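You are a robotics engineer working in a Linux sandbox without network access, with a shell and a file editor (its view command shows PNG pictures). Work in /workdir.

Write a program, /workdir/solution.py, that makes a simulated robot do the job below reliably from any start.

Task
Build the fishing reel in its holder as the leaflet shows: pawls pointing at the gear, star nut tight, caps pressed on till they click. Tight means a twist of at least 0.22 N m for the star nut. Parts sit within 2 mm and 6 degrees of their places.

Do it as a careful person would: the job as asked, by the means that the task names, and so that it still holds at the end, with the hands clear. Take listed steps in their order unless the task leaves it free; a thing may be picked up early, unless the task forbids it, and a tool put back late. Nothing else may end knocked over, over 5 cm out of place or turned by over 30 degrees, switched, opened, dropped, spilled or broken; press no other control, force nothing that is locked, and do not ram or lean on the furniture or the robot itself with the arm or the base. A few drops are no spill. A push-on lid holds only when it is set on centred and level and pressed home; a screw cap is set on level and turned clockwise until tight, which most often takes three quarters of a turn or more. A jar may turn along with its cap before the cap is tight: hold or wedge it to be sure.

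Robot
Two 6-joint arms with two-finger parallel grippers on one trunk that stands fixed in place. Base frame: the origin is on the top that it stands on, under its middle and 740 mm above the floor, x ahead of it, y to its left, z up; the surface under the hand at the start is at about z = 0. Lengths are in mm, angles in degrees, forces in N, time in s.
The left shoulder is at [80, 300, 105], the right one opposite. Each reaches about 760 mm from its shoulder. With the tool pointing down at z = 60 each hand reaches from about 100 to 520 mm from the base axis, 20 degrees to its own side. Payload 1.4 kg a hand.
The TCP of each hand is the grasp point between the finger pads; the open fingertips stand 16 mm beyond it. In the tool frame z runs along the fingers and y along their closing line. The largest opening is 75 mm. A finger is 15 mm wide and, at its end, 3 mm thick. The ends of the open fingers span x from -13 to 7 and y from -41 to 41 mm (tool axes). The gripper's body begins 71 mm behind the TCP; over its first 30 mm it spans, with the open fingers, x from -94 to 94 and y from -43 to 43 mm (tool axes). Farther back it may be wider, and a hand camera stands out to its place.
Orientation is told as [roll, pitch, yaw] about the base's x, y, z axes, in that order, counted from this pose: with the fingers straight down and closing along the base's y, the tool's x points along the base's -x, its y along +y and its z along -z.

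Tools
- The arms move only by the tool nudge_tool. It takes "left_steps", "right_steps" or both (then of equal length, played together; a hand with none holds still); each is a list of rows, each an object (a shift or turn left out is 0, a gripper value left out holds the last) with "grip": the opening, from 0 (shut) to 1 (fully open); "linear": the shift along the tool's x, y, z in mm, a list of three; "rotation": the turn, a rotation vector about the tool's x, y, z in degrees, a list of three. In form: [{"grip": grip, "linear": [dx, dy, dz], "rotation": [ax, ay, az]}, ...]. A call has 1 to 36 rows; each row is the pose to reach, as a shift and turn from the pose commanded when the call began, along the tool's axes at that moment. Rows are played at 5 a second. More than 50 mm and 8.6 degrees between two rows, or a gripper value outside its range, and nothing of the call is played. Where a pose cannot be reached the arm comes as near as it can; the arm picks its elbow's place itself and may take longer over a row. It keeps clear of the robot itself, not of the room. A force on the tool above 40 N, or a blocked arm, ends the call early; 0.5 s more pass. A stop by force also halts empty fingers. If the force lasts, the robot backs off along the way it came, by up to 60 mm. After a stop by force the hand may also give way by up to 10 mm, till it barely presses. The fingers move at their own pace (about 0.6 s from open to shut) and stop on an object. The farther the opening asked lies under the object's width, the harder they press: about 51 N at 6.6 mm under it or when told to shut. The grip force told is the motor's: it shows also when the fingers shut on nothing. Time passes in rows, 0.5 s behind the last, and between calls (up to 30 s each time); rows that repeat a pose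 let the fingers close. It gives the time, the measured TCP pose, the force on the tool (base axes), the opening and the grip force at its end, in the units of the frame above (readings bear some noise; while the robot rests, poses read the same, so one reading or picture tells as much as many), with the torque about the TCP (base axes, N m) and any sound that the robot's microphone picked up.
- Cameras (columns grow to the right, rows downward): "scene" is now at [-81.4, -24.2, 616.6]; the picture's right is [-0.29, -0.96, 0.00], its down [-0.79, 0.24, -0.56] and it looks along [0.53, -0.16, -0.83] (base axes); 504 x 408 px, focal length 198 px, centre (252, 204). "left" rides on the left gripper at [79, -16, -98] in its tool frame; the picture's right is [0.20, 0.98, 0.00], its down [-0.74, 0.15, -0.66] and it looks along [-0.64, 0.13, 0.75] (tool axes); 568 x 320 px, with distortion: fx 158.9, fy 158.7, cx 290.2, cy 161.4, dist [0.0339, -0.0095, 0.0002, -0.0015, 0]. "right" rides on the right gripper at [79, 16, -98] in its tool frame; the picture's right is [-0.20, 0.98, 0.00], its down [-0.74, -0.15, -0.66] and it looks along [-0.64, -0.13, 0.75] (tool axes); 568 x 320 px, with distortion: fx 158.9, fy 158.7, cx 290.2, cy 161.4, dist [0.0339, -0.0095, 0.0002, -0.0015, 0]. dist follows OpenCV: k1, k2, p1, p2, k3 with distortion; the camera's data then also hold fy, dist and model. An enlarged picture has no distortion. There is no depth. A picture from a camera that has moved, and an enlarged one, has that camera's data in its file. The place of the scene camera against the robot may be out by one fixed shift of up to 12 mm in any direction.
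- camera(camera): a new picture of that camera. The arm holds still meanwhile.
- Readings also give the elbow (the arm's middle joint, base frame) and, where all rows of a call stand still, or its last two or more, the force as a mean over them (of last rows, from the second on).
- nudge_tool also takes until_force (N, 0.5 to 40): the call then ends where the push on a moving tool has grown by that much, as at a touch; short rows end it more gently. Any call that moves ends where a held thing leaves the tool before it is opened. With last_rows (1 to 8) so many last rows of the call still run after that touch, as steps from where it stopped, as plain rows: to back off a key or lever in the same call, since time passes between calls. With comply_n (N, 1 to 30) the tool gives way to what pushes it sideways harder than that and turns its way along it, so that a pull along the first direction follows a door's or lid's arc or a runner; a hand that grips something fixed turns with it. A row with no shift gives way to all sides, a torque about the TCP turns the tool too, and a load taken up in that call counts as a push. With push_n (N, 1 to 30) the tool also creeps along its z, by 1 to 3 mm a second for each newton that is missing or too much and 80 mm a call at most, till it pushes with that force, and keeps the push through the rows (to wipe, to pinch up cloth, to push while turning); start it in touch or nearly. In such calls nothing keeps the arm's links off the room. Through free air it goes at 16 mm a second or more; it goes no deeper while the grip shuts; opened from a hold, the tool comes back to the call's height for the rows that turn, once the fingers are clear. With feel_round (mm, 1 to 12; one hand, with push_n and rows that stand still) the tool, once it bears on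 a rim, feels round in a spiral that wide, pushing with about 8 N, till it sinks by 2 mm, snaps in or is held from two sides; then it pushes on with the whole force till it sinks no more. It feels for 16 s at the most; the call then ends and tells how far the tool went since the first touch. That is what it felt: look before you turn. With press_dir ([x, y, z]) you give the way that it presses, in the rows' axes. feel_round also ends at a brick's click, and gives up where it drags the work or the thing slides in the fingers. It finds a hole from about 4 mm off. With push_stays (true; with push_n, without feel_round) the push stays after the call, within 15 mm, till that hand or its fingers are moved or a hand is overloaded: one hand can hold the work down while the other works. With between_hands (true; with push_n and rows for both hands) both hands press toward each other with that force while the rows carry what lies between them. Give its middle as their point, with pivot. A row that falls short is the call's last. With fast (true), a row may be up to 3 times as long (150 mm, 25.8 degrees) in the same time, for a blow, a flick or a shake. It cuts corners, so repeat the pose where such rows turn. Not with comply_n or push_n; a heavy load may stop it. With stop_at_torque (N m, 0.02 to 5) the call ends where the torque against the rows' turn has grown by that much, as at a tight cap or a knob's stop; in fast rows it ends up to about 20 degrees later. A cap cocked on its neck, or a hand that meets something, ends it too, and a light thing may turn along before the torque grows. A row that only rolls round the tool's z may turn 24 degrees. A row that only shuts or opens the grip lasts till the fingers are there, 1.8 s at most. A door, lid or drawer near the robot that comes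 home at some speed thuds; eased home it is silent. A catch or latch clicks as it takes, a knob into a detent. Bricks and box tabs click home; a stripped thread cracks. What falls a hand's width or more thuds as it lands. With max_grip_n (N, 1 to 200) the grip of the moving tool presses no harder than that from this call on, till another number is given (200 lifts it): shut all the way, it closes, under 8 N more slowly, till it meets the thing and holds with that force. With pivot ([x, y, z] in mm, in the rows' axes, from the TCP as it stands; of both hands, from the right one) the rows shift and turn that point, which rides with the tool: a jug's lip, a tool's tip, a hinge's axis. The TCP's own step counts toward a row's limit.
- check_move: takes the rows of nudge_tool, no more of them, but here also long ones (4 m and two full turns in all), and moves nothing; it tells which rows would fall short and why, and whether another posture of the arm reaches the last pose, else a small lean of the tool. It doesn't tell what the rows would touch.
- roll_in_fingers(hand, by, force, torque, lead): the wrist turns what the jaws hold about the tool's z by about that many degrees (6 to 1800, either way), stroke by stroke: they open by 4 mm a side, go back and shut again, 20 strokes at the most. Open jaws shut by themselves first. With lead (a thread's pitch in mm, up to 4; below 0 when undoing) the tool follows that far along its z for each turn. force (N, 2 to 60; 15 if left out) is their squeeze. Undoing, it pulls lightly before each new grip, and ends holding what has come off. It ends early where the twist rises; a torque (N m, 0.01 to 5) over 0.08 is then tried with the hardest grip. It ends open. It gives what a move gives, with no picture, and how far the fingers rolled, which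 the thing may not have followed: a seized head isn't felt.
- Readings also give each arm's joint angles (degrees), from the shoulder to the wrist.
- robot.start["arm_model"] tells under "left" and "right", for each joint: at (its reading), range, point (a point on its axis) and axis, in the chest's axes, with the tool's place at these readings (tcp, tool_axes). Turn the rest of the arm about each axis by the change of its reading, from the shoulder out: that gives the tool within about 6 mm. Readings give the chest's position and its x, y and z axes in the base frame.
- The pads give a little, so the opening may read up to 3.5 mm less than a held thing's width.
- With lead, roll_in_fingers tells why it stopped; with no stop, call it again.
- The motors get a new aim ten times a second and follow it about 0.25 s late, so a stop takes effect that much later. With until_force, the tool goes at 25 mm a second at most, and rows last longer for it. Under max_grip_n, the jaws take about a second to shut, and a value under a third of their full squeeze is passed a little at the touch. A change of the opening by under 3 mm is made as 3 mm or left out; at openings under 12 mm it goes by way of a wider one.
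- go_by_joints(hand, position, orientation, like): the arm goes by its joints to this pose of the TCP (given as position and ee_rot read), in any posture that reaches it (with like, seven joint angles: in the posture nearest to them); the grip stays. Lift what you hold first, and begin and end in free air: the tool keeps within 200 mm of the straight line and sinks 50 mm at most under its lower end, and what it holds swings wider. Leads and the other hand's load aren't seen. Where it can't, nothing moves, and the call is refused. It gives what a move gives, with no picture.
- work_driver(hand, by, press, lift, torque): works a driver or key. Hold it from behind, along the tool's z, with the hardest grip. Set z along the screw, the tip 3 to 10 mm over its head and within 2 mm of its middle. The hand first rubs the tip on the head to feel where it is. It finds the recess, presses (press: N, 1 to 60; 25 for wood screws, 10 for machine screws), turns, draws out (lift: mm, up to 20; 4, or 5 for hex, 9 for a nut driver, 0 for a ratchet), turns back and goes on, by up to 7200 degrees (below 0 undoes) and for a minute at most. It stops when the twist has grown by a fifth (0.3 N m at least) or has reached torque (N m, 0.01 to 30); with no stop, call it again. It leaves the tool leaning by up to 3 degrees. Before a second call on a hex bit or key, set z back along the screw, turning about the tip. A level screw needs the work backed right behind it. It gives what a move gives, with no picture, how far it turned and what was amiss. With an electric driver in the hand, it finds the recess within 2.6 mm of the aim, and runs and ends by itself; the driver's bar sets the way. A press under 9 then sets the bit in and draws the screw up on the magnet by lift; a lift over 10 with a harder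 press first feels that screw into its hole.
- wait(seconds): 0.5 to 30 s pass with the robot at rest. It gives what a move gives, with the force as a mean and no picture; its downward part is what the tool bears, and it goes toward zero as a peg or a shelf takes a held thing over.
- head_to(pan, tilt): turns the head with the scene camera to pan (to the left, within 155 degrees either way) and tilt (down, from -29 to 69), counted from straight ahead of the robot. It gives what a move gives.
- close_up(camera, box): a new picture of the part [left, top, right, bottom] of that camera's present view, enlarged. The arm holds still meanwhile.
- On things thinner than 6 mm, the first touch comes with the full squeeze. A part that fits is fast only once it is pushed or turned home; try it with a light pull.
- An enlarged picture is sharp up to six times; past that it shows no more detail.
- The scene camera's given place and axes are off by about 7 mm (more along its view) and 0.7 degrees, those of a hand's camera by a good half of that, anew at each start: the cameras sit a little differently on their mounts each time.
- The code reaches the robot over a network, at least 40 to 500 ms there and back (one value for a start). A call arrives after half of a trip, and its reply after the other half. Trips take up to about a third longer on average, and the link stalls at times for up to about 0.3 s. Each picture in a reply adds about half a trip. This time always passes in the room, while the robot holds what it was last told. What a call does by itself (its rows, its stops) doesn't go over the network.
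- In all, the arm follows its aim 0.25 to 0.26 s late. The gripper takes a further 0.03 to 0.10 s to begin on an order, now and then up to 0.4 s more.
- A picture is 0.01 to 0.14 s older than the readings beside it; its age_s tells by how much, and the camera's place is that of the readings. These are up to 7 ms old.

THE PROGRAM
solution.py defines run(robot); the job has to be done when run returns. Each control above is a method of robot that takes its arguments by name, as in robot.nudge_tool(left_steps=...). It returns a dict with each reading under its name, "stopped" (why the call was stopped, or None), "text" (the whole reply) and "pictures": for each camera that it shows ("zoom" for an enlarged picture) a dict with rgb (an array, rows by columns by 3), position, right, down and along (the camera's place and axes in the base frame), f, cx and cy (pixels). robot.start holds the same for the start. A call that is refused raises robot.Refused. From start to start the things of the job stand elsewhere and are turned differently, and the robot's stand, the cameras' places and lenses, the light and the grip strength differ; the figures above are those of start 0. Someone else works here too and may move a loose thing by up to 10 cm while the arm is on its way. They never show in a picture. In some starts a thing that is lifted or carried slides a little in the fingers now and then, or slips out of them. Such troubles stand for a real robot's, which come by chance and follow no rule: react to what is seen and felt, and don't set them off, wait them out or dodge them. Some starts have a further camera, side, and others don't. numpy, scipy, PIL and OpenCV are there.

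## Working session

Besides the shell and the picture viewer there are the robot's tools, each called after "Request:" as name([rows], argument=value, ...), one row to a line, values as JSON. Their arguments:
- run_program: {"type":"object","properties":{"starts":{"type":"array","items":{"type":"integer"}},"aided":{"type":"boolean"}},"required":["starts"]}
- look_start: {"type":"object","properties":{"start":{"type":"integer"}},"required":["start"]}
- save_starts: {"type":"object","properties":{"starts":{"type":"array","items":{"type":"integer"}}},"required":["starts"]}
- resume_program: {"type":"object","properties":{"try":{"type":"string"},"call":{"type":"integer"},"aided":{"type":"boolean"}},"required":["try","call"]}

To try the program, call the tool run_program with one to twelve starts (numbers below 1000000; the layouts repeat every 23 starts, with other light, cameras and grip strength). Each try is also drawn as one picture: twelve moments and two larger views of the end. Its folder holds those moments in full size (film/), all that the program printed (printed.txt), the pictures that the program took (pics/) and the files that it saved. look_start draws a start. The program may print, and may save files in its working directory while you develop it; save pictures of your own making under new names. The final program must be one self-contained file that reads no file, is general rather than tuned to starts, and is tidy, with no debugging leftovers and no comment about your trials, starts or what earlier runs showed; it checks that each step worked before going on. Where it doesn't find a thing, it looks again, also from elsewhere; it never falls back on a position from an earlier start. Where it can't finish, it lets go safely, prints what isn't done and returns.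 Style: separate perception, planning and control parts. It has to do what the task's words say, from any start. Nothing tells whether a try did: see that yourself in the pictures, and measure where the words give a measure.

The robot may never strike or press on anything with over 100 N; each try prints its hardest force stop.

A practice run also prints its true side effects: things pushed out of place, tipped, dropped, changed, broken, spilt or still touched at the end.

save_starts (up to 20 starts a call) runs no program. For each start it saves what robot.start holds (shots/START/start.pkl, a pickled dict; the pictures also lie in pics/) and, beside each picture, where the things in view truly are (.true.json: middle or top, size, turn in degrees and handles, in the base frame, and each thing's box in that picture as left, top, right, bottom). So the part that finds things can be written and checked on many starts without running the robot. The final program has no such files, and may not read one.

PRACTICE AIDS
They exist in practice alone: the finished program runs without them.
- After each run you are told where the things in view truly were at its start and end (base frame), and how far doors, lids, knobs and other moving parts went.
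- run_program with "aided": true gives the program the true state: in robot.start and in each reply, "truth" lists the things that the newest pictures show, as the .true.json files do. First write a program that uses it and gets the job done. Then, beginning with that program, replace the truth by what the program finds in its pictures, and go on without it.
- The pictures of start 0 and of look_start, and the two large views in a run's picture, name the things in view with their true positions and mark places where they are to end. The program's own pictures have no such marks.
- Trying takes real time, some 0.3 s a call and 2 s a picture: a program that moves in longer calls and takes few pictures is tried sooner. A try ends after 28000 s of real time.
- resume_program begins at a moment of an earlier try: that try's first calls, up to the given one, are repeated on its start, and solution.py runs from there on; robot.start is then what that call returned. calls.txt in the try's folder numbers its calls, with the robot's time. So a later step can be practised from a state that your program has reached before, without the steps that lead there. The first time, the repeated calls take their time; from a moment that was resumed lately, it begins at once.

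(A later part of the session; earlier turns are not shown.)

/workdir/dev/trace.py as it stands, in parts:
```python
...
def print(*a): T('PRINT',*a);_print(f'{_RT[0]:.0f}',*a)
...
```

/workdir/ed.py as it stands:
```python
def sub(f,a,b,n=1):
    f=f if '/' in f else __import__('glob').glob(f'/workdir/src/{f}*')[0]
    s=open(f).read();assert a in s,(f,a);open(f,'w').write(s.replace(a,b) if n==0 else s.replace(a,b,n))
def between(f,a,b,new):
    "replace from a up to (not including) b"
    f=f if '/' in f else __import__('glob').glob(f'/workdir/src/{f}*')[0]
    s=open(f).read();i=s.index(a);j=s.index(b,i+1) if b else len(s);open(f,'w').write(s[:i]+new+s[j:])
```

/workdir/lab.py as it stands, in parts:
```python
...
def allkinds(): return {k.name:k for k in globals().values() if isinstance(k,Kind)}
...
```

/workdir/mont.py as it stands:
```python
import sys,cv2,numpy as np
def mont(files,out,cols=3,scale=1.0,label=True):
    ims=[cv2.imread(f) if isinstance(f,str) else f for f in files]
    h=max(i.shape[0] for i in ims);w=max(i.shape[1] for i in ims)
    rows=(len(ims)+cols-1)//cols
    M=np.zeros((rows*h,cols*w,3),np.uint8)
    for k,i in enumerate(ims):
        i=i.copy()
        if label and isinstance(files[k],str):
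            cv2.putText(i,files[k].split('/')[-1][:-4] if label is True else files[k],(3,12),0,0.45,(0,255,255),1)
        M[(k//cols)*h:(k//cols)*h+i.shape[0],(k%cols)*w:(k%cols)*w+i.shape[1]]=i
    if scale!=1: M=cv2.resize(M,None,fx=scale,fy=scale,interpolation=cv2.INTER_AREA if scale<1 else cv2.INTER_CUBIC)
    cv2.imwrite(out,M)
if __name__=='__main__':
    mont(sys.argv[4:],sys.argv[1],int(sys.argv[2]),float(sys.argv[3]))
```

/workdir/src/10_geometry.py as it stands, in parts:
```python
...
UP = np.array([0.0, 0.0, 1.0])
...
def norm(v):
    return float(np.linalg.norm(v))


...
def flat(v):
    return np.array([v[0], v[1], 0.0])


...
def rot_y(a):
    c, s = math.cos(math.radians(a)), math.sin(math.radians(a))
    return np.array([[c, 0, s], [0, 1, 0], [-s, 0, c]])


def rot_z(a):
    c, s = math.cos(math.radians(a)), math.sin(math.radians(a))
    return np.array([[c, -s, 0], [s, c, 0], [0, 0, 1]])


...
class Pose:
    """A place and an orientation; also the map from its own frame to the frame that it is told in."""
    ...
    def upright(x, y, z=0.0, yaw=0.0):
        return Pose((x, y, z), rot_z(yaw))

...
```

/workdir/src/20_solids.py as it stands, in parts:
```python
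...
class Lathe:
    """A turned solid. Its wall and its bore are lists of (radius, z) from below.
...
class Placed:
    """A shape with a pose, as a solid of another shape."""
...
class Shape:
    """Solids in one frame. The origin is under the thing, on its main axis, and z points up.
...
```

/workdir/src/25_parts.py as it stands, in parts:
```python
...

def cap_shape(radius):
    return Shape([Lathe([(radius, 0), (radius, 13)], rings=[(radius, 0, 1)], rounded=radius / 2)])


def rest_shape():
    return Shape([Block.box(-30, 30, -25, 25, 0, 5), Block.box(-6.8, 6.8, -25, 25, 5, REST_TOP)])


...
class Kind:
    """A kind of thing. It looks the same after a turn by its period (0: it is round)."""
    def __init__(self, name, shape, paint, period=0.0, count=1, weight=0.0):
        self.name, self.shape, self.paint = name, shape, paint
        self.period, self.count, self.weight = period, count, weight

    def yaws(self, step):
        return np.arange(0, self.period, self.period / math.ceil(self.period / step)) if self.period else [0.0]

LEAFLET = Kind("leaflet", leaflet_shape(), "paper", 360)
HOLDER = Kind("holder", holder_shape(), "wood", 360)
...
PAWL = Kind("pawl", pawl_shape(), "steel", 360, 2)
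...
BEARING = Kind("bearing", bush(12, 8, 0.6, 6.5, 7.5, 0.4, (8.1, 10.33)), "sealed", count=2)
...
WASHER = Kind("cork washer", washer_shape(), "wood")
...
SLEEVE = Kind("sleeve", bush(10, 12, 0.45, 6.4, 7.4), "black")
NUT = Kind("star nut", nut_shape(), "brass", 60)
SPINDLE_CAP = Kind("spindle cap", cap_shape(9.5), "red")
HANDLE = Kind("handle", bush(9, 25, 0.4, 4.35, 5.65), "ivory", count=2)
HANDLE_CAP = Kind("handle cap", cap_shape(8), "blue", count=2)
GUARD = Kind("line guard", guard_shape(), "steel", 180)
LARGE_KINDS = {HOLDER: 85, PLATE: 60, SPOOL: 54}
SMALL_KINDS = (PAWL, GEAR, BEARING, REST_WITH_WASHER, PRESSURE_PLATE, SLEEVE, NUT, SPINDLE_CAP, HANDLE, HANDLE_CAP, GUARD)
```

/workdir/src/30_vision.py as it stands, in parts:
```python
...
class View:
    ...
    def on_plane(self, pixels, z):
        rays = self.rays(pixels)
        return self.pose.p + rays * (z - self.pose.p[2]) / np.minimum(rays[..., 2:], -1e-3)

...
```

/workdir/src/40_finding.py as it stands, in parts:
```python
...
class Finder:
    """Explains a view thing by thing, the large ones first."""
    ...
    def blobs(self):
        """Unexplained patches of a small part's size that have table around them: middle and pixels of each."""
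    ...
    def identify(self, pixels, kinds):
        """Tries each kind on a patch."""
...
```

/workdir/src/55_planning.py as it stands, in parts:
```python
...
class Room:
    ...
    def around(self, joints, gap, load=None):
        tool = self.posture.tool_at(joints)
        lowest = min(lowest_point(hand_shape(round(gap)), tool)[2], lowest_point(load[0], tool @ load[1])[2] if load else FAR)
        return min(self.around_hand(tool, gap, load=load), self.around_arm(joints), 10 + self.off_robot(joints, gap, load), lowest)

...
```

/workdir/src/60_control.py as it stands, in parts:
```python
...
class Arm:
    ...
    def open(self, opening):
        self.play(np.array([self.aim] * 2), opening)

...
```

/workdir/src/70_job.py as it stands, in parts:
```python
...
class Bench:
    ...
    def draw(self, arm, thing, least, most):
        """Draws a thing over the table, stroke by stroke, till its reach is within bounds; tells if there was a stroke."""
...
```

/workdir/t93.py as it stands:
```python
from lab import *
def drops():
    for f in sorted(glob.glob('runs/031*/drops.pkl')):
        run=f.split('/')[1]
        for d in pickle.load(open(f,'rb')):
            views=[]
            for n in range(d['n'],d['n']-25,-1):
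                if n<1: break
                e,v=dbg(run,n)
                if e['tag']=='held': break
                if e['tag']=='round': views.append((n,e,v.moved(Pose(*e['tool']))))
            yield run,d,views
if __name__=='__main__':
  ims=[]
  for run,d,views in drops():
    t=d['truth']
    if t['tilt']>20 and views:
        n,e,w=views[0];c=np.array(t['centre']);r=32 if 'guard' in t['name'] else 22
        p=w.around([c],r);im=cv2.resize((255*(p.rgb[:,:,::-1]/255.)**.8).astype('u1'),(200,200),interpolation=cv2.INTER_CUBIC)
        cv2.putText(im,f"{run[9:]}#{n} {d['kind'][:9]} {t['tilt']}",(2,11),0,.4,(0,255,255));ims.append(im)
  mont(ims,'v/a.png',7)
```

```bash
cd /workdir && python3 t93.py && cat exp/drop.py && cat lab.py | head -60
```

```text
_NM={'pawl':'check pawl','gear':'ratchet gear','bearing':'ball bearing','spool':'line spool','sleeve':'spacer sleeve','handle':'reel handle','back plate':'reel back plate'}
def _tr(r,kind):
    tr=r.get('truth') or [];tr=tr['things'] if isinstance(tr,dict) else tr
    return [t for t in tr if t['name']==_NM.get(kind.name,kind.name)]
def _drop(b,R,arm,k):
    h=b.scene.one(HOLDER);kind=arm.load.kind;place=h.pose.raised(HOLDER_TOP+SPINDLE_TOP+15)
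    st=settings_of(b.room(arm),kind,arm.grasp,place,5,0,turns=ALL_WAYS)
    goal=arm.posture.nearest_joints(place@Pose(R=rot_z(st.turn))@arm.grasp.part.inverse())[0] if st else arm.linkage.station(0,250,150,20)
    P=[];of=arm.follow;arm.follow=lambda path,*a,**kw:(P.append(path),True)[1]
    try: b.travel(arm,goal)
    finally: del arm.follow
    path=P[0];k=min(k,len(path)-2);thing=arm.load;at=(arm.posture.tool_at(path[k])@arm.grasp.part).p;w=arm.grasp.hold.width;arm.load=None
    on=R.nudge_tool
    def nt(**kw):
        rows=kw[arm.side+'_steps'];rows[min(k,len(rows)-1)]['grip']=min(1,(w+8)/75);return on(**kw)
    R.nudge_tool=nt
    try: arm.follow(path[:k+2])
    finally: del R.nudge_tool
    R.wait(seconds=2);b.scene.things.remove(thing);arm.slide(arm.tool.raised(15),free=False)
    seen=_tr(R.camera(camera=arm.side),kind)+_tr(R.camera(camera='scene'),kind)
    seen=[t for t in seen if all(norm(flat(o.pose.p-t['centre']))>25 for o in b.scene.all_of(kind)) and all(norm(np.array(t['centre'])-p)>8 for p in _D)]
    if not seen:
        b.park(arm);seen=[t for pan in(-30,30) for t in _tr((R.head_to(pan=pan,tilt=57) if b.has_head else 0,R.camera(camera='scene'))[1],kind)]
        seen=[t for t in seen if all(norm(flat(o.pose.p-t['centre']))>25 for o in b.scene.all_of(kind)) and all(norm(np.array(t['centre'])-p)>8 for p in _D)]
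    if not seen: return T('DROP',kind.name,'from',at,'LOST')
    t=min(seen,key=lambda t:norm(flat(at-t['centre'])));c=np.array(t['centre'],float);_D.append(c)
    T('DROP',kind.name,'row',k,'from',at,'to',c,'dist',int(norm(flat(c-at))),'tilt',t.get('tilt',0),'holder',h.pose.inverse()(c)[:2].astype(int),t)
    for reach in(170,70): b.glance(flat(c),reach)
    t2=[x for x in _tr(R.camera(camera=arm.side),kind) if norm(np.array(x['centre'])-c)<60];T('REST',t2)
    _L.append(dict(kind=kind.name,truth=(t2 or [t])[0],n=_N[0],at=at));pickle.dump(_L,open('drops.pkl','wb'))
    b.scene.things=[o for o in b.scene.things if not(o.state==LOOSE and norm(flat(o.pose.p-c))<20 and o.kind in SMALL_KINDS)]
    ob=Thing(Kind('dropped',Shape([Lathe([(20,0),(20,25)],rings=[(20,0,1)])]),'steel'),Pose(flat(c)+max(c[2]-15,0)*UP));ob.state=FITTED;b.scene.things.append(ob)
_D=[];_L=[]
def run(robot):
    R=_Robot(robot);b=Builder(R);rng=np.random.default_rng(int(abs(robot.start['left_position'][0])*100))
    try:
        b.start();b.find_holder()
        for kind in [HANDLE,HANDLE_CAP,PAWL,SLEEVE,SPINDLE_CAP,GUARD,BEARING,NUT,PRESSURE_PLATE,GEAR,WASHER,HANDLE,HANDLE_CAP,PAWL,BEARING,SPOOL,PLATE]:
            try:
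                ts=[t for t in b.scene.loose(kind) if t.merit>.4 and all(norm(flat(t.pose.p-c))>25 for c in _D) and min(a.linkage.reach_to(t.pose.p) for a in b.arms)<640]
                if not ts: continue
                arm=b.handiest_arm(ts[0]);t=b.confirm(arm,ts[0]);g=first_grasp(b.room(arm),t)
                if not g: continue
                b.pick(arm,t,g);_drop(b,R,arm,int(rng.integers(3,9)))
            except Trouble as e:
                T('trouble',e)
                for a in b.arms:
                    if a.load: a.load=None;a.open(60)
    except Exception: print(traceback.format_exc()[-700:])
    pickle.dump(_TR,open('truth.pkl','wb'))
import glob,pickle,sys,time,json,os
for _f in sorted(glob.glob('/workdir/src/*.py')):
    if _f.split('/')[-1][:2]<os.environ.get('UPTO','99'): exec(compile(open(_f).read(),_f,'exec'))
from mont import mont
np.set_printoptions(precision=2,suppress=True,linewidth=160)
def draw(view,shape,pose,others=(),gain=1.0,up=1,im=None,col=(0,255,255),spacing=5):
    if im is None:
        im=(255*(view.rgb[:,:,::-1]/255.)**(1/gain)).astype('u1').copy()
        if up!=1: im=cv2.resize(im,None,fx=up,fy=up,interpolation=cv2.INTER_CUBIC)
    for u,v in view.outline(shape,pose,spacing,others)[1]:
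        cv2.circle(im,(int(((u+.5)*up-.5)*16),int(((v+.5)*up-.5)*16)),8,col,-1,cv2.LINE_AA,4)
    return im
def tagged(run):
    L=pickle.load(open(run+'/log.pkl','rb'));out=[]
    for e in L:
        if e[0]=='go': rd=e[-1];side=e[1]
        if e[0]=='tag': out.append(dict(name=e[1],P=e[2],rd=rd,side=side,pics=[],run=run))
        if e[0]=='pic' and e[2] is not None and out: out[-1]['pics'].append(e[-1]['pictures']['zoom'])
    return out
def toolpose(r,s):
    e=r[s+'_ee_rot'];return Pose(r[s+'_position'],rot_z(e[2])@rot_y(e[1])@rot_x(e[0])@TOOL_DOWN)
def undist(p,z=2):
    K=np.array([[p['f'],0,p['cx']-.5],[0,p['fy'],p['cy']-.5],[0,0,1]]);K2=np.array([[p['f']*z,0,283.5],[0,p['f']*z,119.5],[0,0,1]])
    m=cv2.initUndistortRectifyMap(K,np.array(p['dist'],float),None,K2,(568,320),cv2.CV_32FC1)
    return dict(p,rgb=cv2.remap(p['rgb'],*m,cv2.INTER_CUBIC),f=p['f']*z,cx=284,cy=120)
NAMES={'reel back plate':'plate','check pawl':'pawl','ratchet gear':'gear','ball bearing':'bearing','line spool':'spool','cork washer':'washer','pressure plate':'pplate','spacer sleeve':'sleeve','reel handle':'handle','line guard':'guard','star nut':'star','spindle cap':'scap','handle cap':'hcap'}
def truth(s):
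    th={}
    for f in glob.glob(f'/workdir/shots/{s}/pics/*.true.json'):
        for t in json.load(open(f))['things']: th[(t['name'],tuple(t['centre']))]=t
    return list(th.values())
def unpack(e):
    rgb=cv2.imdecode(e['png'],1)[:,:,::-1].copy()
    return View(rgb,e['f'],e['centre'],Pose(*e['pose']),(),cv2.imdecode(e['filled'],0)>0)
def loadlog(run): return pickle.load(open(run+'/log.pkl','rb'))
try: KINDS={'reel back plate':PLATE,'check pawl':PAWL,'ratchet gear':GEAR,'ball bearing':BEARING,'line spool':SPOOL,'cork washer':WASHER,'pressure plate':PRESSURE_PLATE,'spacer sleeve':SLEEVE,'reel handle':HANDLE,'line guard':GUARD,'star nut':NUT,'spindle cap':SPINDLE_CAP,'handle cap':HANDLE_CAP,'washer rest':REST}
except NameError: pass
def detect_all(v):
    F=Finder(v);res=[]
    for k,r in((HOLDER,85),(PLATE,60),(SPOOL,54)):
        g=F.large(k,(300,0),700,r)
        if g and g.merit>0.25: F.explain(k.shape,g.pose,4);res.append(g)
    return res+F.small()
def true_view(v,T,res=None,tol=60):
    from scipy.optimize import least_squares
    res=res or detect_all(v);A=[];B=[]
    for g in res:
        if g.merit<.45 or g.kind in(HOLDER,PLATE,PAWL): continue
        kk=REST if g.kind is REST_WITH_WASHER else g.kind
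        c=[np.array(t['centre']) for t in T if KINDS.get(t['name']) is kk]
        if not c: continue
        c=min(c,key=lambda c:norm(flat(c-g.pose.p)));z=kk.shape.height*.75
        if norm(flat(c-g.pose.p))<tol: A.append(v.project(g.pose.p+z*UP));B.append(flat(c)+z*UP)
    A=np.array(A);B=np.array(B)
    def mv(x):
        w=copy.copy(v);w.pose=v.pose.turned(rotation(x[3:])).shifted(x[:3]);return w
    r=least_squares(lambda x:np.r_[(mv(x).project(B)-A).ravel()/.7,x/[10,10,10,2,2,2]],np.zeros(6),loss='soft_l1')
    return mv(r.x),r.x,np.abs(r.fun[:-6]).mean()*.7,len(A)
def topview(v,x0,x1,y0,y1,z=0,k=2,grid=20):
    G=np.dstack(np.meshgrid(np.arange(x0,x1,1/k),np.arange(y1,y0,-1/k),[z]));im=cv2.remap(v.rgb[:,:,::-1],v.project(G).astype('f4'),None,cv2.INTER_CUBIC)
```

View /workdir/v/a.png

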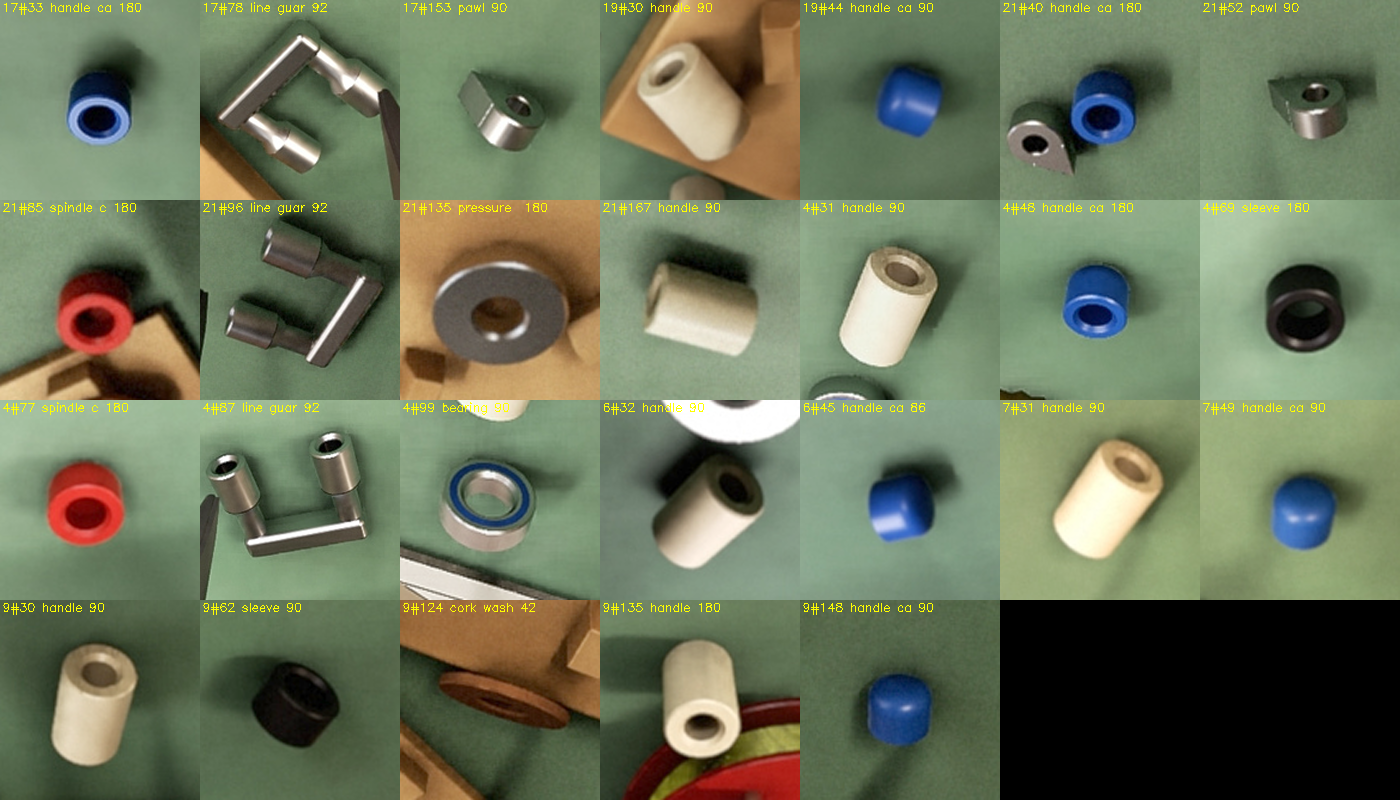

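```bash
cd /workdir && sed -n 60,100p lab.py; grep -n "^def \|^class \|    def " src/10_geometry.py src/30_vision.py | cut -c1-170
```

```text
    G=np.dstack(np.meshgrid(np.arange(x0,x1,1/k),np.arange(y1,y0,-1/k),[z]));im=cv2.remap(v.rgb[:,:,::-1],v.project(G).astype('f4'),None,cv2.INTER_CUBIC)
    im=(255*(im/255)**.6).astype('u1')
    for x in range(math.ceil(x0/grid)*grid,x1,grid):
        cv2.putText(im,str(x),(int((x-x0)*k)-8,10),0,.33,(0,255,255))
        for y in range(math.ceil(y0/grid)*grid,y1,grid): cv2.circle(im,(int((x-x0)*k),int((y1-y)*k)),1,(0,255,255),-1);cv2.putText(im,str(y),(0,int((y1-y)*k)+3),0,.33,(0,255,255))
    return im
def tv(s,tag,i):
    e=[e for e in loadlog(f'runs/013_start{s}') if e['tag']==tag][i];v=unpack(e);v.pose=Pose(*pickle.load(open('v/trueposes.pkl','rb'))[s,tag,i]);v.e=e;return v
def sideview(v,o,u0,u1,z0,z1,k=2,grid=20,e=None):
    o=np.array(o,float)
    if e is None: e=unit(np.cross(flat(o-v.pose.p),UP))
    G=np.dstack(np.meshgrid(np.arange(u0,u1,1/k),np.arange(z1,z0,-1/k)));G=o+G[...,:1]*e+G[...,1:]*UP
    im=cv2.remap(v.rgb[:,:,::-1],v.project(G).astype('f4'),None,cv2.INTER_CUBIC);im=(255*(im/255)**.5).astype('u1')
    for x in range(math.ceil(u0/grid)*grid,u1,grid):
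        cv2.putText(im,str(x),(int((x-u0)*k)-8,10),0,.33,(0,255,255))
        for y in range(math.ceil(z0/grid)*grid,z1,grid): cv2.circle(im,(int((x-u0)*k),int((z1-y)*k)),1,(0,255,255),-1);cv2.putText(im,str(y),(0,int((z1-y)*k)+3),0,.33,(0,255,255))
    print('across',e,'elev',math.degrees(math.atan2(v.pose.p[2]-o[2],norm(flat(v.pose.p-o)))))
    return im
def allkinds(): return {k.name:k for k in globals().values() if isinstance(k,Kind)}
def dbg(run,n):
    e=pickle.load(open(glob.glob(f'/workdir/runs/{run}/dbg/{n:04d}.pkl')[0],'rb'));v=unpack(e)
    if 'gap' in e: v.blockers=[(hand_shape(round(e['gap'],1)),Pose())]
    return e,v
def show(run,ns,cols=3,out='/workdir/v/a.png',w=568,gain=1.3):
    ims=[];K=allkinds()
    for n in ns:
        e,v=dbg(run,n);k=min(w/v.size[0],w*.8/v.size[1])
        if k<1: v=v.shrunk(k)
        up=k if k>1 else 1
        im=draw(v,FEET,Pose((0,0,-1e5)),gain=gain,up=up)
        for nm,p,R in e['items']: draw(v,K[nm].shape,Pose(p,R),im=im,up=up,spacing=7/up)
        cv2.putText(im,f"{n} {e['tag']} "+','.join(i[0][:8] for i in e['items']),(3,12),0,.45,(0,255,255));ims.append(im)
    mont(ims,out,cols)
class FakeRobot:
    class Refused(Exception): pass
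    def __init__(s,n=1): s.start=pickle.load(open(f'/workdir/shots/{n}/start.pkl','rb'))
def load_state(run,k):
    st=pickle.load(open(glob.glob(f'/workdir/runs/{run}/state{k}.pkl')[0],'rb'));b=Builder(FakeRobot());K=allkinds()
    for nm,p,R,state,m,u in st['things']:
        t=Thing(K[nm],Pose(p,R),{K[a]:v for a,v in m.items()},u);t.state=state;b.scene.things.append(t)
    b.scene.bare,b.scene.foreign,b.scene.searched=st['maps'];b.scene.map_clutter()
src/10_geometry.py:10:def norm(v):
src/10_geometry.py:14:def unit(v):
src/10_geometry.py:19:def wrap(angle, period=360.0):
src/10_geometry.py:23:def bearing_of(v):
src/10_geometry.py:27:def heading(angle):
src/10_geometry.py:31:def flat(v):
src/10_geometry.py:35:def rotation(vector):
src/10_geometry.py:39:def rotation_vector(matrix):
src/10_geometry.py:47:def rot_x(a):
src/10_geometry.py:52:def rot_y(a):
src/10_geometry.py:57:def rot_z(a):
src/10_geometry.py:62:def angle_between(a, b):
src/10_geometry.py:66:def turn_onto(a, b):
src/10_geometry.py:71:class Pose:
src/10_geometry.py:74:    def __init__(self, p=(0, 0, 0), R=None):
src/10_geometry.py:79:    def upright(x, y, z=0.0, yaw=0.0):
src/10_geometry.py:82:    def __matmul__(self, other):
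src/10_geometry.py:85:    def __call__(self, points):
src/10_geometry.py:88:    def inverse(self):
src/10_geometry.py:91:    def shifted(self, by):
src/10_geometry.py:94:    def raised(self, by):
src/10_geometry.py:97:    def turned(self, R, about=None):
src/10_geometry.py:101:    def toward(self, other, share):
src/10_geometry.py:105:    def turn_to(self, other):
src/10_geometry.py:109:    def axis(self):
src/10_geometry.py:113:    def tilt(self):
src/10_geometry.py:117:    def yaw(self):
src/10_geometry.py:120:    def levelled(self):
src/30_vision.py:9:def hidden_share(shape, pose, eye, others):
src/30_vision.py:18:class View:
src/30_vision.py:24:    def __init__(self, rgb, f, centre, pose, blockers=(), filled=None):
src/30_vision.py:32:    def stitched(pictures, pose, blockers=()):
src/30_vision.py:54:    def around(self, points, margin, finest=None):
src/30_vision.py:63:    def shrunk(self, factor):
src/30_vision.py:68:    def seen_from(self, pose):
src/30_vision.py:74:    def moved(self, by):
src/30_vision.py:80:    def sample(self, image, pixels):
src/30_vision.py:84:    def project(self, points):
src/30_vision.py:88:    def rays(self, pixels):
src/30_vision.py:92:    def on_plane(self, pixels, z):
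src/30_vision.py:96:    def scale(self, point):
src/30_vision.py:100:    def contains(self, pixels, margin=0):
src/30_vision.py:104:    def tones(self):
src/30_vision.py:111:    def grain(self):
src/30_vision.py:118:    def edge_maps(self):
src/30_vision.py:130:    def outline(self, shape, pose, spacing=5.0, others=()):
src/30_vision.py:147:    def edge_peaks(self, pixels, normals, reach, count=4):
src/30_vision.py:167:def camera_pose(picture):
src/30_vision.py:172:def match_edges(offsets, clear, moved, width):
src/30_vision.py:180:def spread(shift, turn, axes=None):
src/30_vision.py:187:def sight_errors(view, shape, pose, others):
src/30_vision.py:201:class Doubt:
src/30_vision.py:204:    def __init__(self, covariance, about=(0, 0, 0)):
src/30_vision.py:208:class Fit:
src/30_vision.py:209:    def __init__(self, pose, score, count, information=None):
src/30_vision.py:213:def refine(views, shape, pose, expected, doubt, others=(), widths=(3.0, 1.6, 1.0), spacing=5.0):
src/30_vision.py:247:def slide_search(view, shape, poses, reach, others=(), keep=3, slack=2.0, in_plane=True):
```

```bash
cd /workdir && python3 - <<'E'
from ed import *
between('25','def cap_shape(','def rest_shape','''def cap_shape(radius, bore):
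    rings = [(radius, 0, 1), (bore + 1.1, 0, 0.7), (bore, 1.1, 1.5)]
    return Shape([Lathe([(radius, 0), (radius, 13)], [(bore + 1.1, 0), (bore, 1.1), (bore, 8)], rings, rounded=radius / 2)])


''')
sub('25','cap_shape(9.5)','cap_shape(9.5, 5.1)');sub('25','cap_shape(8)','cap_shape(8, 4.2)')
sub('25','''        self.period, self.count, self.weight = period, count, weight
''','''        self.period, self.count, self.weight = period, count, weight
        self.upright = self
''')
sub('25','''LEAFLET = Kind(''','''class Tipped(Kind):
    """A kind as it is on the table when it is turned about its axis and then tipped toward x by an angle.

    The origin is under the place on its axis where it is best taken.
    """

    def __init__(self, kind, angle, period=360.0, turn=0.0, place=None):
        axes = rot_y(angle) @ rot_z(turn)
        corners = kind.shape.corners @ axes.T
        origin = (place or kind.shape.height / 2) * axes[0, 2], (corners[:, 1].min() + corners[:, 1].max()) / 2, corners[:, 2].min()
        self.inner = Pose(-np.array(origin), axes)
        super().__init__("tipped " + kind.name, Shape([Placed(kind.shape, self.inner)]), kind.paint, period)
        self.upright, self.angle, self.turn, self.place = kind, angle, turn, place

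    def raised_by(self, angle):
        return Tipped(self.upright, self.angle - angle, 360.0, self.turn, self.place)


LEAFLET = Kind(''')
open('src/25_parts.py','a').write('''FALLEN_KINDS = (WASHER, Tipped(PAWL, 90, turn=-61.3), Tipped(PAWL, 90, turn=61.3), Tipped(GUARD, 92, turn=90, place=36.6),
                *(Tipped(kind, 90, 180) for kind in (BEARING, SLEEVE, HANDLE)),
                *(Tipped(kind, *lie) for kind in (SPINDLE_CAP, HANDLE_CAP) for lie in ((90, 360), (180, 0))))
''')
E
cat > t98.py <<'E'
from t93 import *
K=allkinds();ims=[]
def ident(w,c,kind):
    F=Finder(w);B=[b for b in F.blobs() if norm(flat(w.on_plane(b[0],8)-c))<30]
    if not B: return None
    b=min(B,key=lambda b:norm(flat(w.on_plane(b[0],8)-c)))
    return F.identify(b[1],SMALL_KINDS+tuple(k for k in FALLEN_KINDS if k.upright is kind))
def nm(k): return k.upright.name[:10]+str(getattr(k,'angle',''))
if __name__=='__main__':
  for run,d,views in drops():
    t=d['truth'];kind=K[d['kind']]
    if kind in LARGE_KINDS or not any(k.upright is kind for k in FALLEN_KINDS): continue
    out=[]
    for i,(n,e,w) in enumerate(views):
        t0=time.time();s=ident(w,np.array(t['centre']),kind)
        out.append(' '.join(f'{nm(k)}:{m:.2f}' for k,(m,p) in sorted(s.guesses.items(),key=lambda x:-x[1][0])[:2]) if s else '-')
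        if s and i==0 and t['tilt']>20:
            p=w.around([s.pose.p+8*UP],40 if kind is GUARD else 18);up=200/max(p.size);ims.append(draw(p,s.kind.shape,s.pose,up=up,spacing=5/up,gain=1.2))
    print(run[9:],d['kind'][:10],t['tilt'],int(t['centre'][2]),' | '.join(out))
  mont(ims,'v/a.png',7)
E
python3 t98.py
```

```text
1 handle 0 13 handle:0.66 handle90:0.36 | handle:0.58 bearing:0.25
1 pawl 0 5 pawl:0.69 pawl90:0.54 | pawl:0.78 pawl90:0.38
12 handle cap 0 25 - | -
12 sleeve 0 6 sleeve:0.72 sleeve90:0.61 | sleeve90:0.69 sleeve:0.68
15 handle 0 13 handle:0.49 sleeve:0.28 | handle:0.39 sleeve:0.34
15 handle cap 0 7 handle cap:0.66 handle cap90:0.63 | -
17 handle cap 180 7 handle cap180:0.79 handle cap:0.71 | handle cap180:0.69 handle cap:0.65
17 pawl 0 5 pawl:0.77 pawl90:0.30 | pawl:0.81 bearing:0.32
17 sleeve 0 6 sleeve:0.71 sleeve90:0.52 | sleeve:0.68 sleeve90:0.57
17 line guard 92 7 line guard92:0.37 pressure p:0.15 | line guard92:0.46 line guard:0.39
17 bearing 0 4 bearing:0.70 bearing90:0.53 | bearing:0.65 bearing90:0.45
17 cork washe 14 6 - | cork washe:0.35 cork washe:0.24
17 pawl 90 6 pawl90:0.29 handle:0.21 | pawl90:0.49 pawl90:0.42
17 bearing 0 4 bearing:0.72 bearing90:0.46 | bearing:0.72 sleeve:0.58
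19 handle 90 27 - | -
19 handle cap 90 8 handle cap90:0.56 handle cap:0.46 | handle cap90:0.70 handle cap:0.48
19 pawl 0 23 - | -
19 sleeve 0 6 sleeve:0.65 bearing:0.46 | sleeve:0.65 bearing:0.43
19 spindle ca 0 7 spindle ca:0.78 spindle ca90:0.68 | spindle ca:0.74 spindle ca90:0.64
19 bearing 0 22 - | -
19 handle 0 13 - | -
19 pawl 0 5 pawl:0.44 pawl90:0.29 | pawl:0.53 pawl90:0.45
19 bearing 0 4 bearing:0.60 bearing90:0.40 | bearing:0.59 bearing90:0.49
21 handle cap 180 7 handle cap180:0.73 handle cap:0.71 | handle cap:0.56 handle cap180:0.54
21 pawl 90 6 pawl90:0.56 pawl90:0.42 | pawl90:0.59 pawl90:0.55
21 sleeve 0 6 sleeve:0.62 sleeve90:0.56 | sleeve90:0.61 sleeve:0.59
21 spindle ca 180 7 - | -
21 line guard 92 7 line guard92:0.39 line guard:0.15 | line guard92:0.49 line guard:0.20
21 bearing 0 4 bearing:0.73 bearing90:0.50 | bearing:0.74 bearing90:0.51
21 cork washe 0 8 - | cork washe:0.33 cork washe:0.29
21 handle 90 9 handle90:0.56 line guard:0.18 | handle90:0.52 pressure p:0.21
21 handle cap 0 7 handle cap:0.80 handle cap90:0.72 | handle cap:0.79 handle cap90:0.74
21 bearing 0 22 - | -
4 handle 90 9 handle90:0.74 handle:0.22 | handle90:0.71 pawl:0.23
4 handle cap 180 7 handle cap:0.75 handle cap90:0.75 | handle cap90:0.74 handle cap:0.73
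4 pawl 0 5 pawl:0.74 pawl90:0.30 | pawl:0.65 pawl90:0.44
4 sleeve 180 6 sleeve:0.69 sleeve90:0.58 | sleeve90:0.67 sleeve:0.65
4 spindle ca 180 7 spindle ca:0.73 spindle ca180:0.70 | spindle ca:0.72 spindle ca180:0.64
4 line guard 92 7 line guard92:0.57 line guard:0.29 | line guard92:0.54 line guard:0.28
4 bearing 90 12 bearing90:0.64 bearing:0.43 | bearing90:0.67 bearing:0.51
6 handle 90 9 handle90:0.40 pawl:0.17 | handle90:0.41 pawl:0.21
6 handle cap 86 8 handle cap90:0.66 handle cap:0.39 | handle cap90:0.46 handle cap:0.44
6 pawl 0 5 pawl:0.51 pawl90:0.33 | pawl:0.52 pawl90:0.40
7 handle 90 9 handle90:0.72 pressure p:0.18 | handle90:0.74 pressure p:0.25
7 handle cap 90 8 handle cap90:0.75 handle cap:0.68 | handle cap90:0.75 handle cap:0.73
7 pawl 0 5 pawl:0.51 pawl90:0.29 | pawl:0.53 pawl90:0.43
7 sleeve 0 6 sleeve:0.62 bearing:0.43 | sleeve:0.58 bearing:0.39
7 line guard 0 21 - | -
9 handle 90 9 handle90:0.74 handle:0.19 | handle90:0.63 pressure p:0.24
9 pawl 0 5 pawl90:0.29 sleeve:0.18 | line guard:0.52 pawl90:0.22
9 sleeve 90 10 sleeve90:0.76 pawl:0.24 | sleeve90:0.74 sleeve:0.32
9 spindle ca 0 7 spindle ca:0.66 spindle ca90:0.58 | spindle ca:0.67 spindle ca90:0.59
9 bearing 0 4 bearing:0.61 bearing90:0.46 | bearing:0.65 bearing90:0.50
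9 cork washe 42 13 - | -
9 handle 180 13 - | -
9 handle cap 90 8 handle cap90:0.79 handle cap:0.72 | handle cap90:0.79 handle cap:0.77
9 pawl 0 5 pawl:0.57 pawl90:0.45 | pawl:0.53 pawl90:0.44
9 bearing 0 4 bearing:0.65 bearing90:0.48 | bearing:0.65 bearing90:0.52
```

View /workdir/v/a.png

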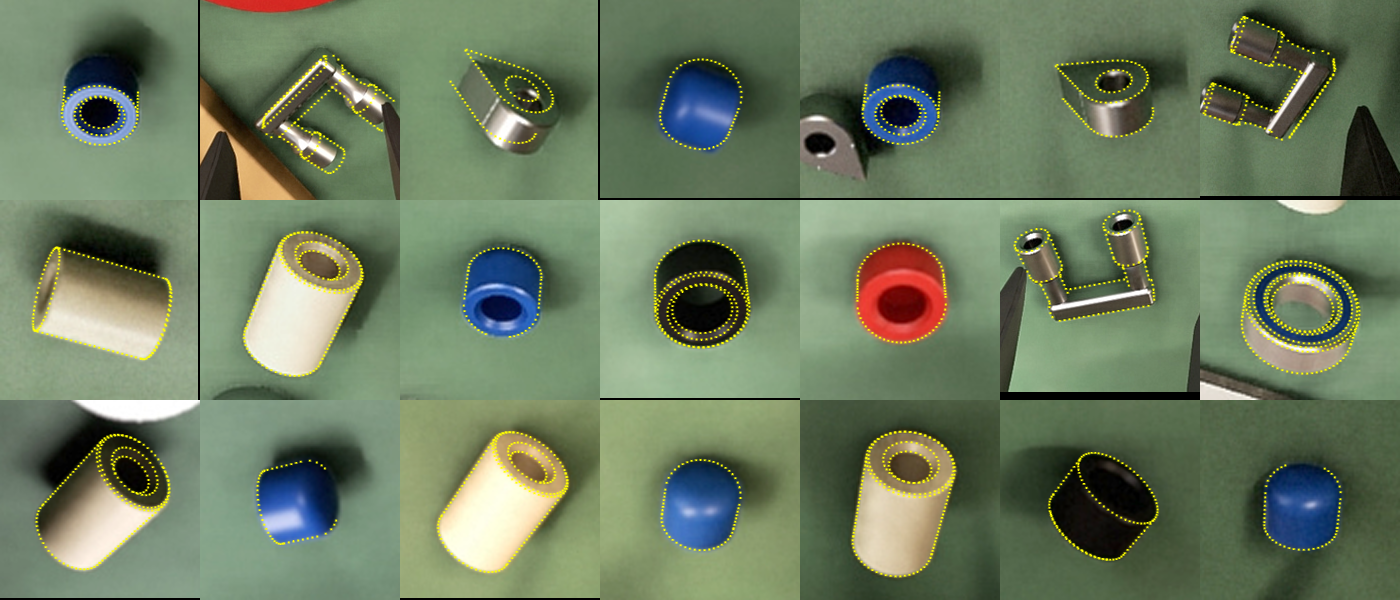

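```bash
cd /workdir && sed -n 125,275p src/30_vision.py
```

```text
            across = 0.5 * np.arctan2(2 * xy, xx - yy)
            self._edge_maps = [(strength * np.cos(across - k * math.pi / EDGE_BINS) ** 8).astype(np.float32)
                               for k in range(EDGE_BINS)]
        return self._edge_maps

    def outline(self, shape, pose, spacing=5.0, others=()):
        """The edges of a shape that this view shows: points, pixels, normals in the picture, weights."""
        scale = self.scale(pose.p + pose.axis * shape.height / 2)
        eye = pose.inverse()(self.pose.p)
        points, tangents, weights = shape.edges(eye, spacing / scale)
        placed = pose(points)
        keep = np.flatnonzero(self.contains(self.project(placed), 3))
        keep = keep[~shape.hides(points[keep], eye)]
        for other, other_pose in list(others) + self.blockers:
            back = other_pose.inverse()
            keep = keep[~other.hides(back(placed[keep]), back(self.pose.p))]
        placed = placed[keep]
        pixels = self.project(placed)
        along = (self.project(placed + 0.05 * tangents[keep] @ pose.R.T) - pixels) / (0.05 * scale)
        seen_length = np.minimum(np.linalg.norm(along, axis=1), 1.0)
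        return placed, pixels, unit(along)[:, ::-1] * [1, -1], weights[keep] * seen_length

    def edge_peaks(self, pixels, normals, reach, count=4):
        """Along each normal, where the clearest edges lie and how clear they are (0 to 1)."""
        steps = np.arange(-reach - 2, reach + 2.01, 0.5)
        line = pixels[:, None] + steps[:, None] * normals[:, None]
        sideways = normals[:, None, ::-1] * [1, -1]
        profiles = [cv2.remap(self.tones, (line + k * sideways).astype(np.float32), None, cv2.INTER_LINEAR,
                              borderMode=cv2.BORDER_REPLICATE) for k in (-2, -1, 0, 1, 2)]
        profile = np.mean(profiles, 0)
        slope = np.linalg.norm(profile[:, 4:] - profile[:, :-4], axis=2) / 2
        crosswise = np.linalg.norm(profiles[4] - profiles[0], axis=2)[:, 3:-3] / 4
        before, here, after = slope[:, :-2], slope[:, 1:-1], slope[:, 2:]
        floor = 1.5 + 0.8 * self.grain
        clear = here ** 2 / (here ** 2 + floor ** 2 + (2 * crosswise) ** 2) * here / (here + 0.5 * floor)
        clear = np.where((here > before) & (here >= after), clear, 0)
        place = steps[3:-3] + 0.25 * (before - after) / np.minimum(before - 2 * here + after, -1e-6)
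        best = np.argsort(-clear, 1)[:, :count]
        clear = np.take_along_axis(clear, best, 1)
        return np.where(clear > 0, np.take_along_axis(place, best, 1), 0), clear


def camera_pose(picture):
    u, _, v = np.linalg.svd(np.array([picture["right"], picture["down"], picture["along"]], float).T)
    return Pose(picture["position"], u @ v)


def match_edges(offsets, clear, moved, width):
    """For each outline point the edge that suits it best: how far off it is, and how well it suits."""
    miss = offsets - moved[:, None]
    suits = clear * np.exp(-0.5 * (miss / width) ** 2)
    best = suits.argmax(1)[:, None]
    return np.take_along_axis(miss, best, 1)[:, 0], np.take_along_axis(suits, best, 1)[:, 0]


def spread(shift, turn, axes=None):
    """The covariance of a pose that may be off by these shifts and turns along the given axes."""
    sizes = np.concatenate([np.broadcast_to(shift, 3), np.broadcast_to(turn, 3)]).astype(float)
    frame = np.kron(np.eye(2), np.eye(3) if axes is None else axes)
    return frame @ np.diag(sizes ** 2) @ frame.T


def sight_errors(view, shape, pose, others):
    """How far a shape's small errors may mislead a fit: most along the line of sight, and the more the less shows of it.

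    Returns the point of the shape's axis that this is told about, the general covariance and that along the line.
    """
    points = view.outline(shape, pose, 12.0, others)[0]
    points = points if len(points) > 5 else pose(shape.corners)
    middle = pose((0, 0, pose.inverse()(points)[:, 2].mean()))
    ray = np.concatenate([unit(points.mean(0) - view.pose.p), np.zeros(3)])
    width = math.sqrt(2 * np.linalg.eigvalsh(np.cov(np.cross(points, ray[:3]).T))[1])
    coarseness = norm(middle - view.pose.p) / max(width, 5.0)
    return middle, spread(0.1, 0.1 + 0.06 * coarseness), np.outer(ray, ray) * (0.2 * coarseness) ** 2


class Doubt:
    """How far a pose may be off what is expected; its turns are about the given point of its own frame."""

    def __init__(self, covariance, about=(0, 0, 0)):
        self.information, self.about = np.linalg.inv(covariance), np.array(about, float)


class Fit:
    def __init__(self, pose, score, count, information=None):
        self.pose, self.score, self.count, self.information = pose, score, count, information


def refine(views, shape, pose, expected, doubt, others=(), widths=(3.0, 1.6, 1.0), spacing=5.0):
    """Moves a pose till the shape's outline lies on the edges in the views."""
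    score, total, information = 0.0, 0.0, doubt.information
    for width in widths:
        pivot = pose(doubt.about)
        rows, offsets, clear, weights = [], [], [], []
        for view in views:
            points, pixels, normals, weight = view.outline(shape, pose, spacing, others)
            if len(points) < 4:
                continue
            shift = np.stack([((view.project(points + 0.01 * e) - pixels) * normals).sum(1) / 0.01
                              for e in np.eye(3)], 1)
            rows.append(np.hstack([shift, np.radians(np.cross(points - pivot, shift))]))
            found = view.edge_peaks(pixels, normals, math.ceil(2.5 * width + 1))
            offsets.append(found[0])
            clear.append(found[1])
            weights.append(weight)
        if not rows:
            return Fit(pose, 0.0, 0.0, doubt.information)
        rows, offsets, clear, weights = map(np.concatenate, (rows, offsets, clear, weights))
        off = np.concatenate([pivot - expected(doubt.about), rotation_vector(pose.R @ expected.R.T)])
        trust = min(1.0, 25.0 / weights.sum()) / (0.5 * width) ** 2
        step = np.zeros(6)
        for _ in range(8):
            miss, suits = match_edges(offsets, clear, rows @ step, width)
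            weighted = rows.T * (weights * suits * trust)
            information = weighted @ rows + doubt.information
            step += np.linalg.solve(information, weighted @ miss - doubt.information @ (off + step))
        total = float(weights.sum())
        score = float(weights @ match_edges(offsets, clear, rows @ step, width)[1]) / total
        pose = pose.turned(rotation(step[3:]), pivot).shifted(step[:3])
    return Fit(pose, score, total, information)


def slide_search(view, shape, poses, reach, others=(), keep=3, slack=2.0, in_plane=True):
    """Slides each pose's outline over the picture, by up to reach mm, and returns the best places."""
    scale = view.scale(poses[0].p)
    stride = max(1, int(slack))
    span = int(reach * scale / stride) + 1
    pad = span * stride
    maps = [cv2.copyMakeBorder(cv2.GaussianBlur(m, (0, 0), slack * 0.6), pad, pad, pad, pad,
                               cv2.BORDER_CONSTANT, value=0.05) for m in view.edge_maps]
    spacing = max(4.0, shape.radius * scale / 10)
    found = []
    for pose in poses:
        _, pixels, normals, weights = view.outline(shape, pose, spacing, others)
        if len(pixels) < 6:
            continue
        bins = np.round(np.arctan2(normals[:, 1], normals[:, 0]) / math.pi * EDGE_BINS).astype(int) % EDGE_BINS
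        votes = np.zeros((2 * span + 1, 2 * span + 1), np.float32)
        for (u, v), k, weight in zip(np.round(pixels).astype(int), bins, weights):
            votes += np.float32(weight) * maps[k][v:v + 2 * pad + 1:stride, u:u + 2 * pad + 1:stride]
        votes /= weights.sum()
        tops = np.argwhere(votes == cv2.dilate(votes, np.ones((5, 5), np.uint8)))
        middle = pose.p + pose.axis * shape.height / 2
        for row, column in sorted(tops, key=lambda t: -votes[t[0], t[1]])[:keep]:
            ray = view.rays(view.project(middle) + (np.array([column, row]) - span) * stride)
            normal = pose.axis if in_plane and ray @ pose.axis < -0.3 else -unit(middle - view.pose.p)
            depth = (middle - view.pose.p) @ normal / min(ray @ normal, -1e-3)
            found.append((float(votes[row, column]), pose.shifted(view.pose.p + depth * ray - middle)))
    found.sort(key=lambda item: -item[0])
    return [pose for _, pose in found[:keep]]
```

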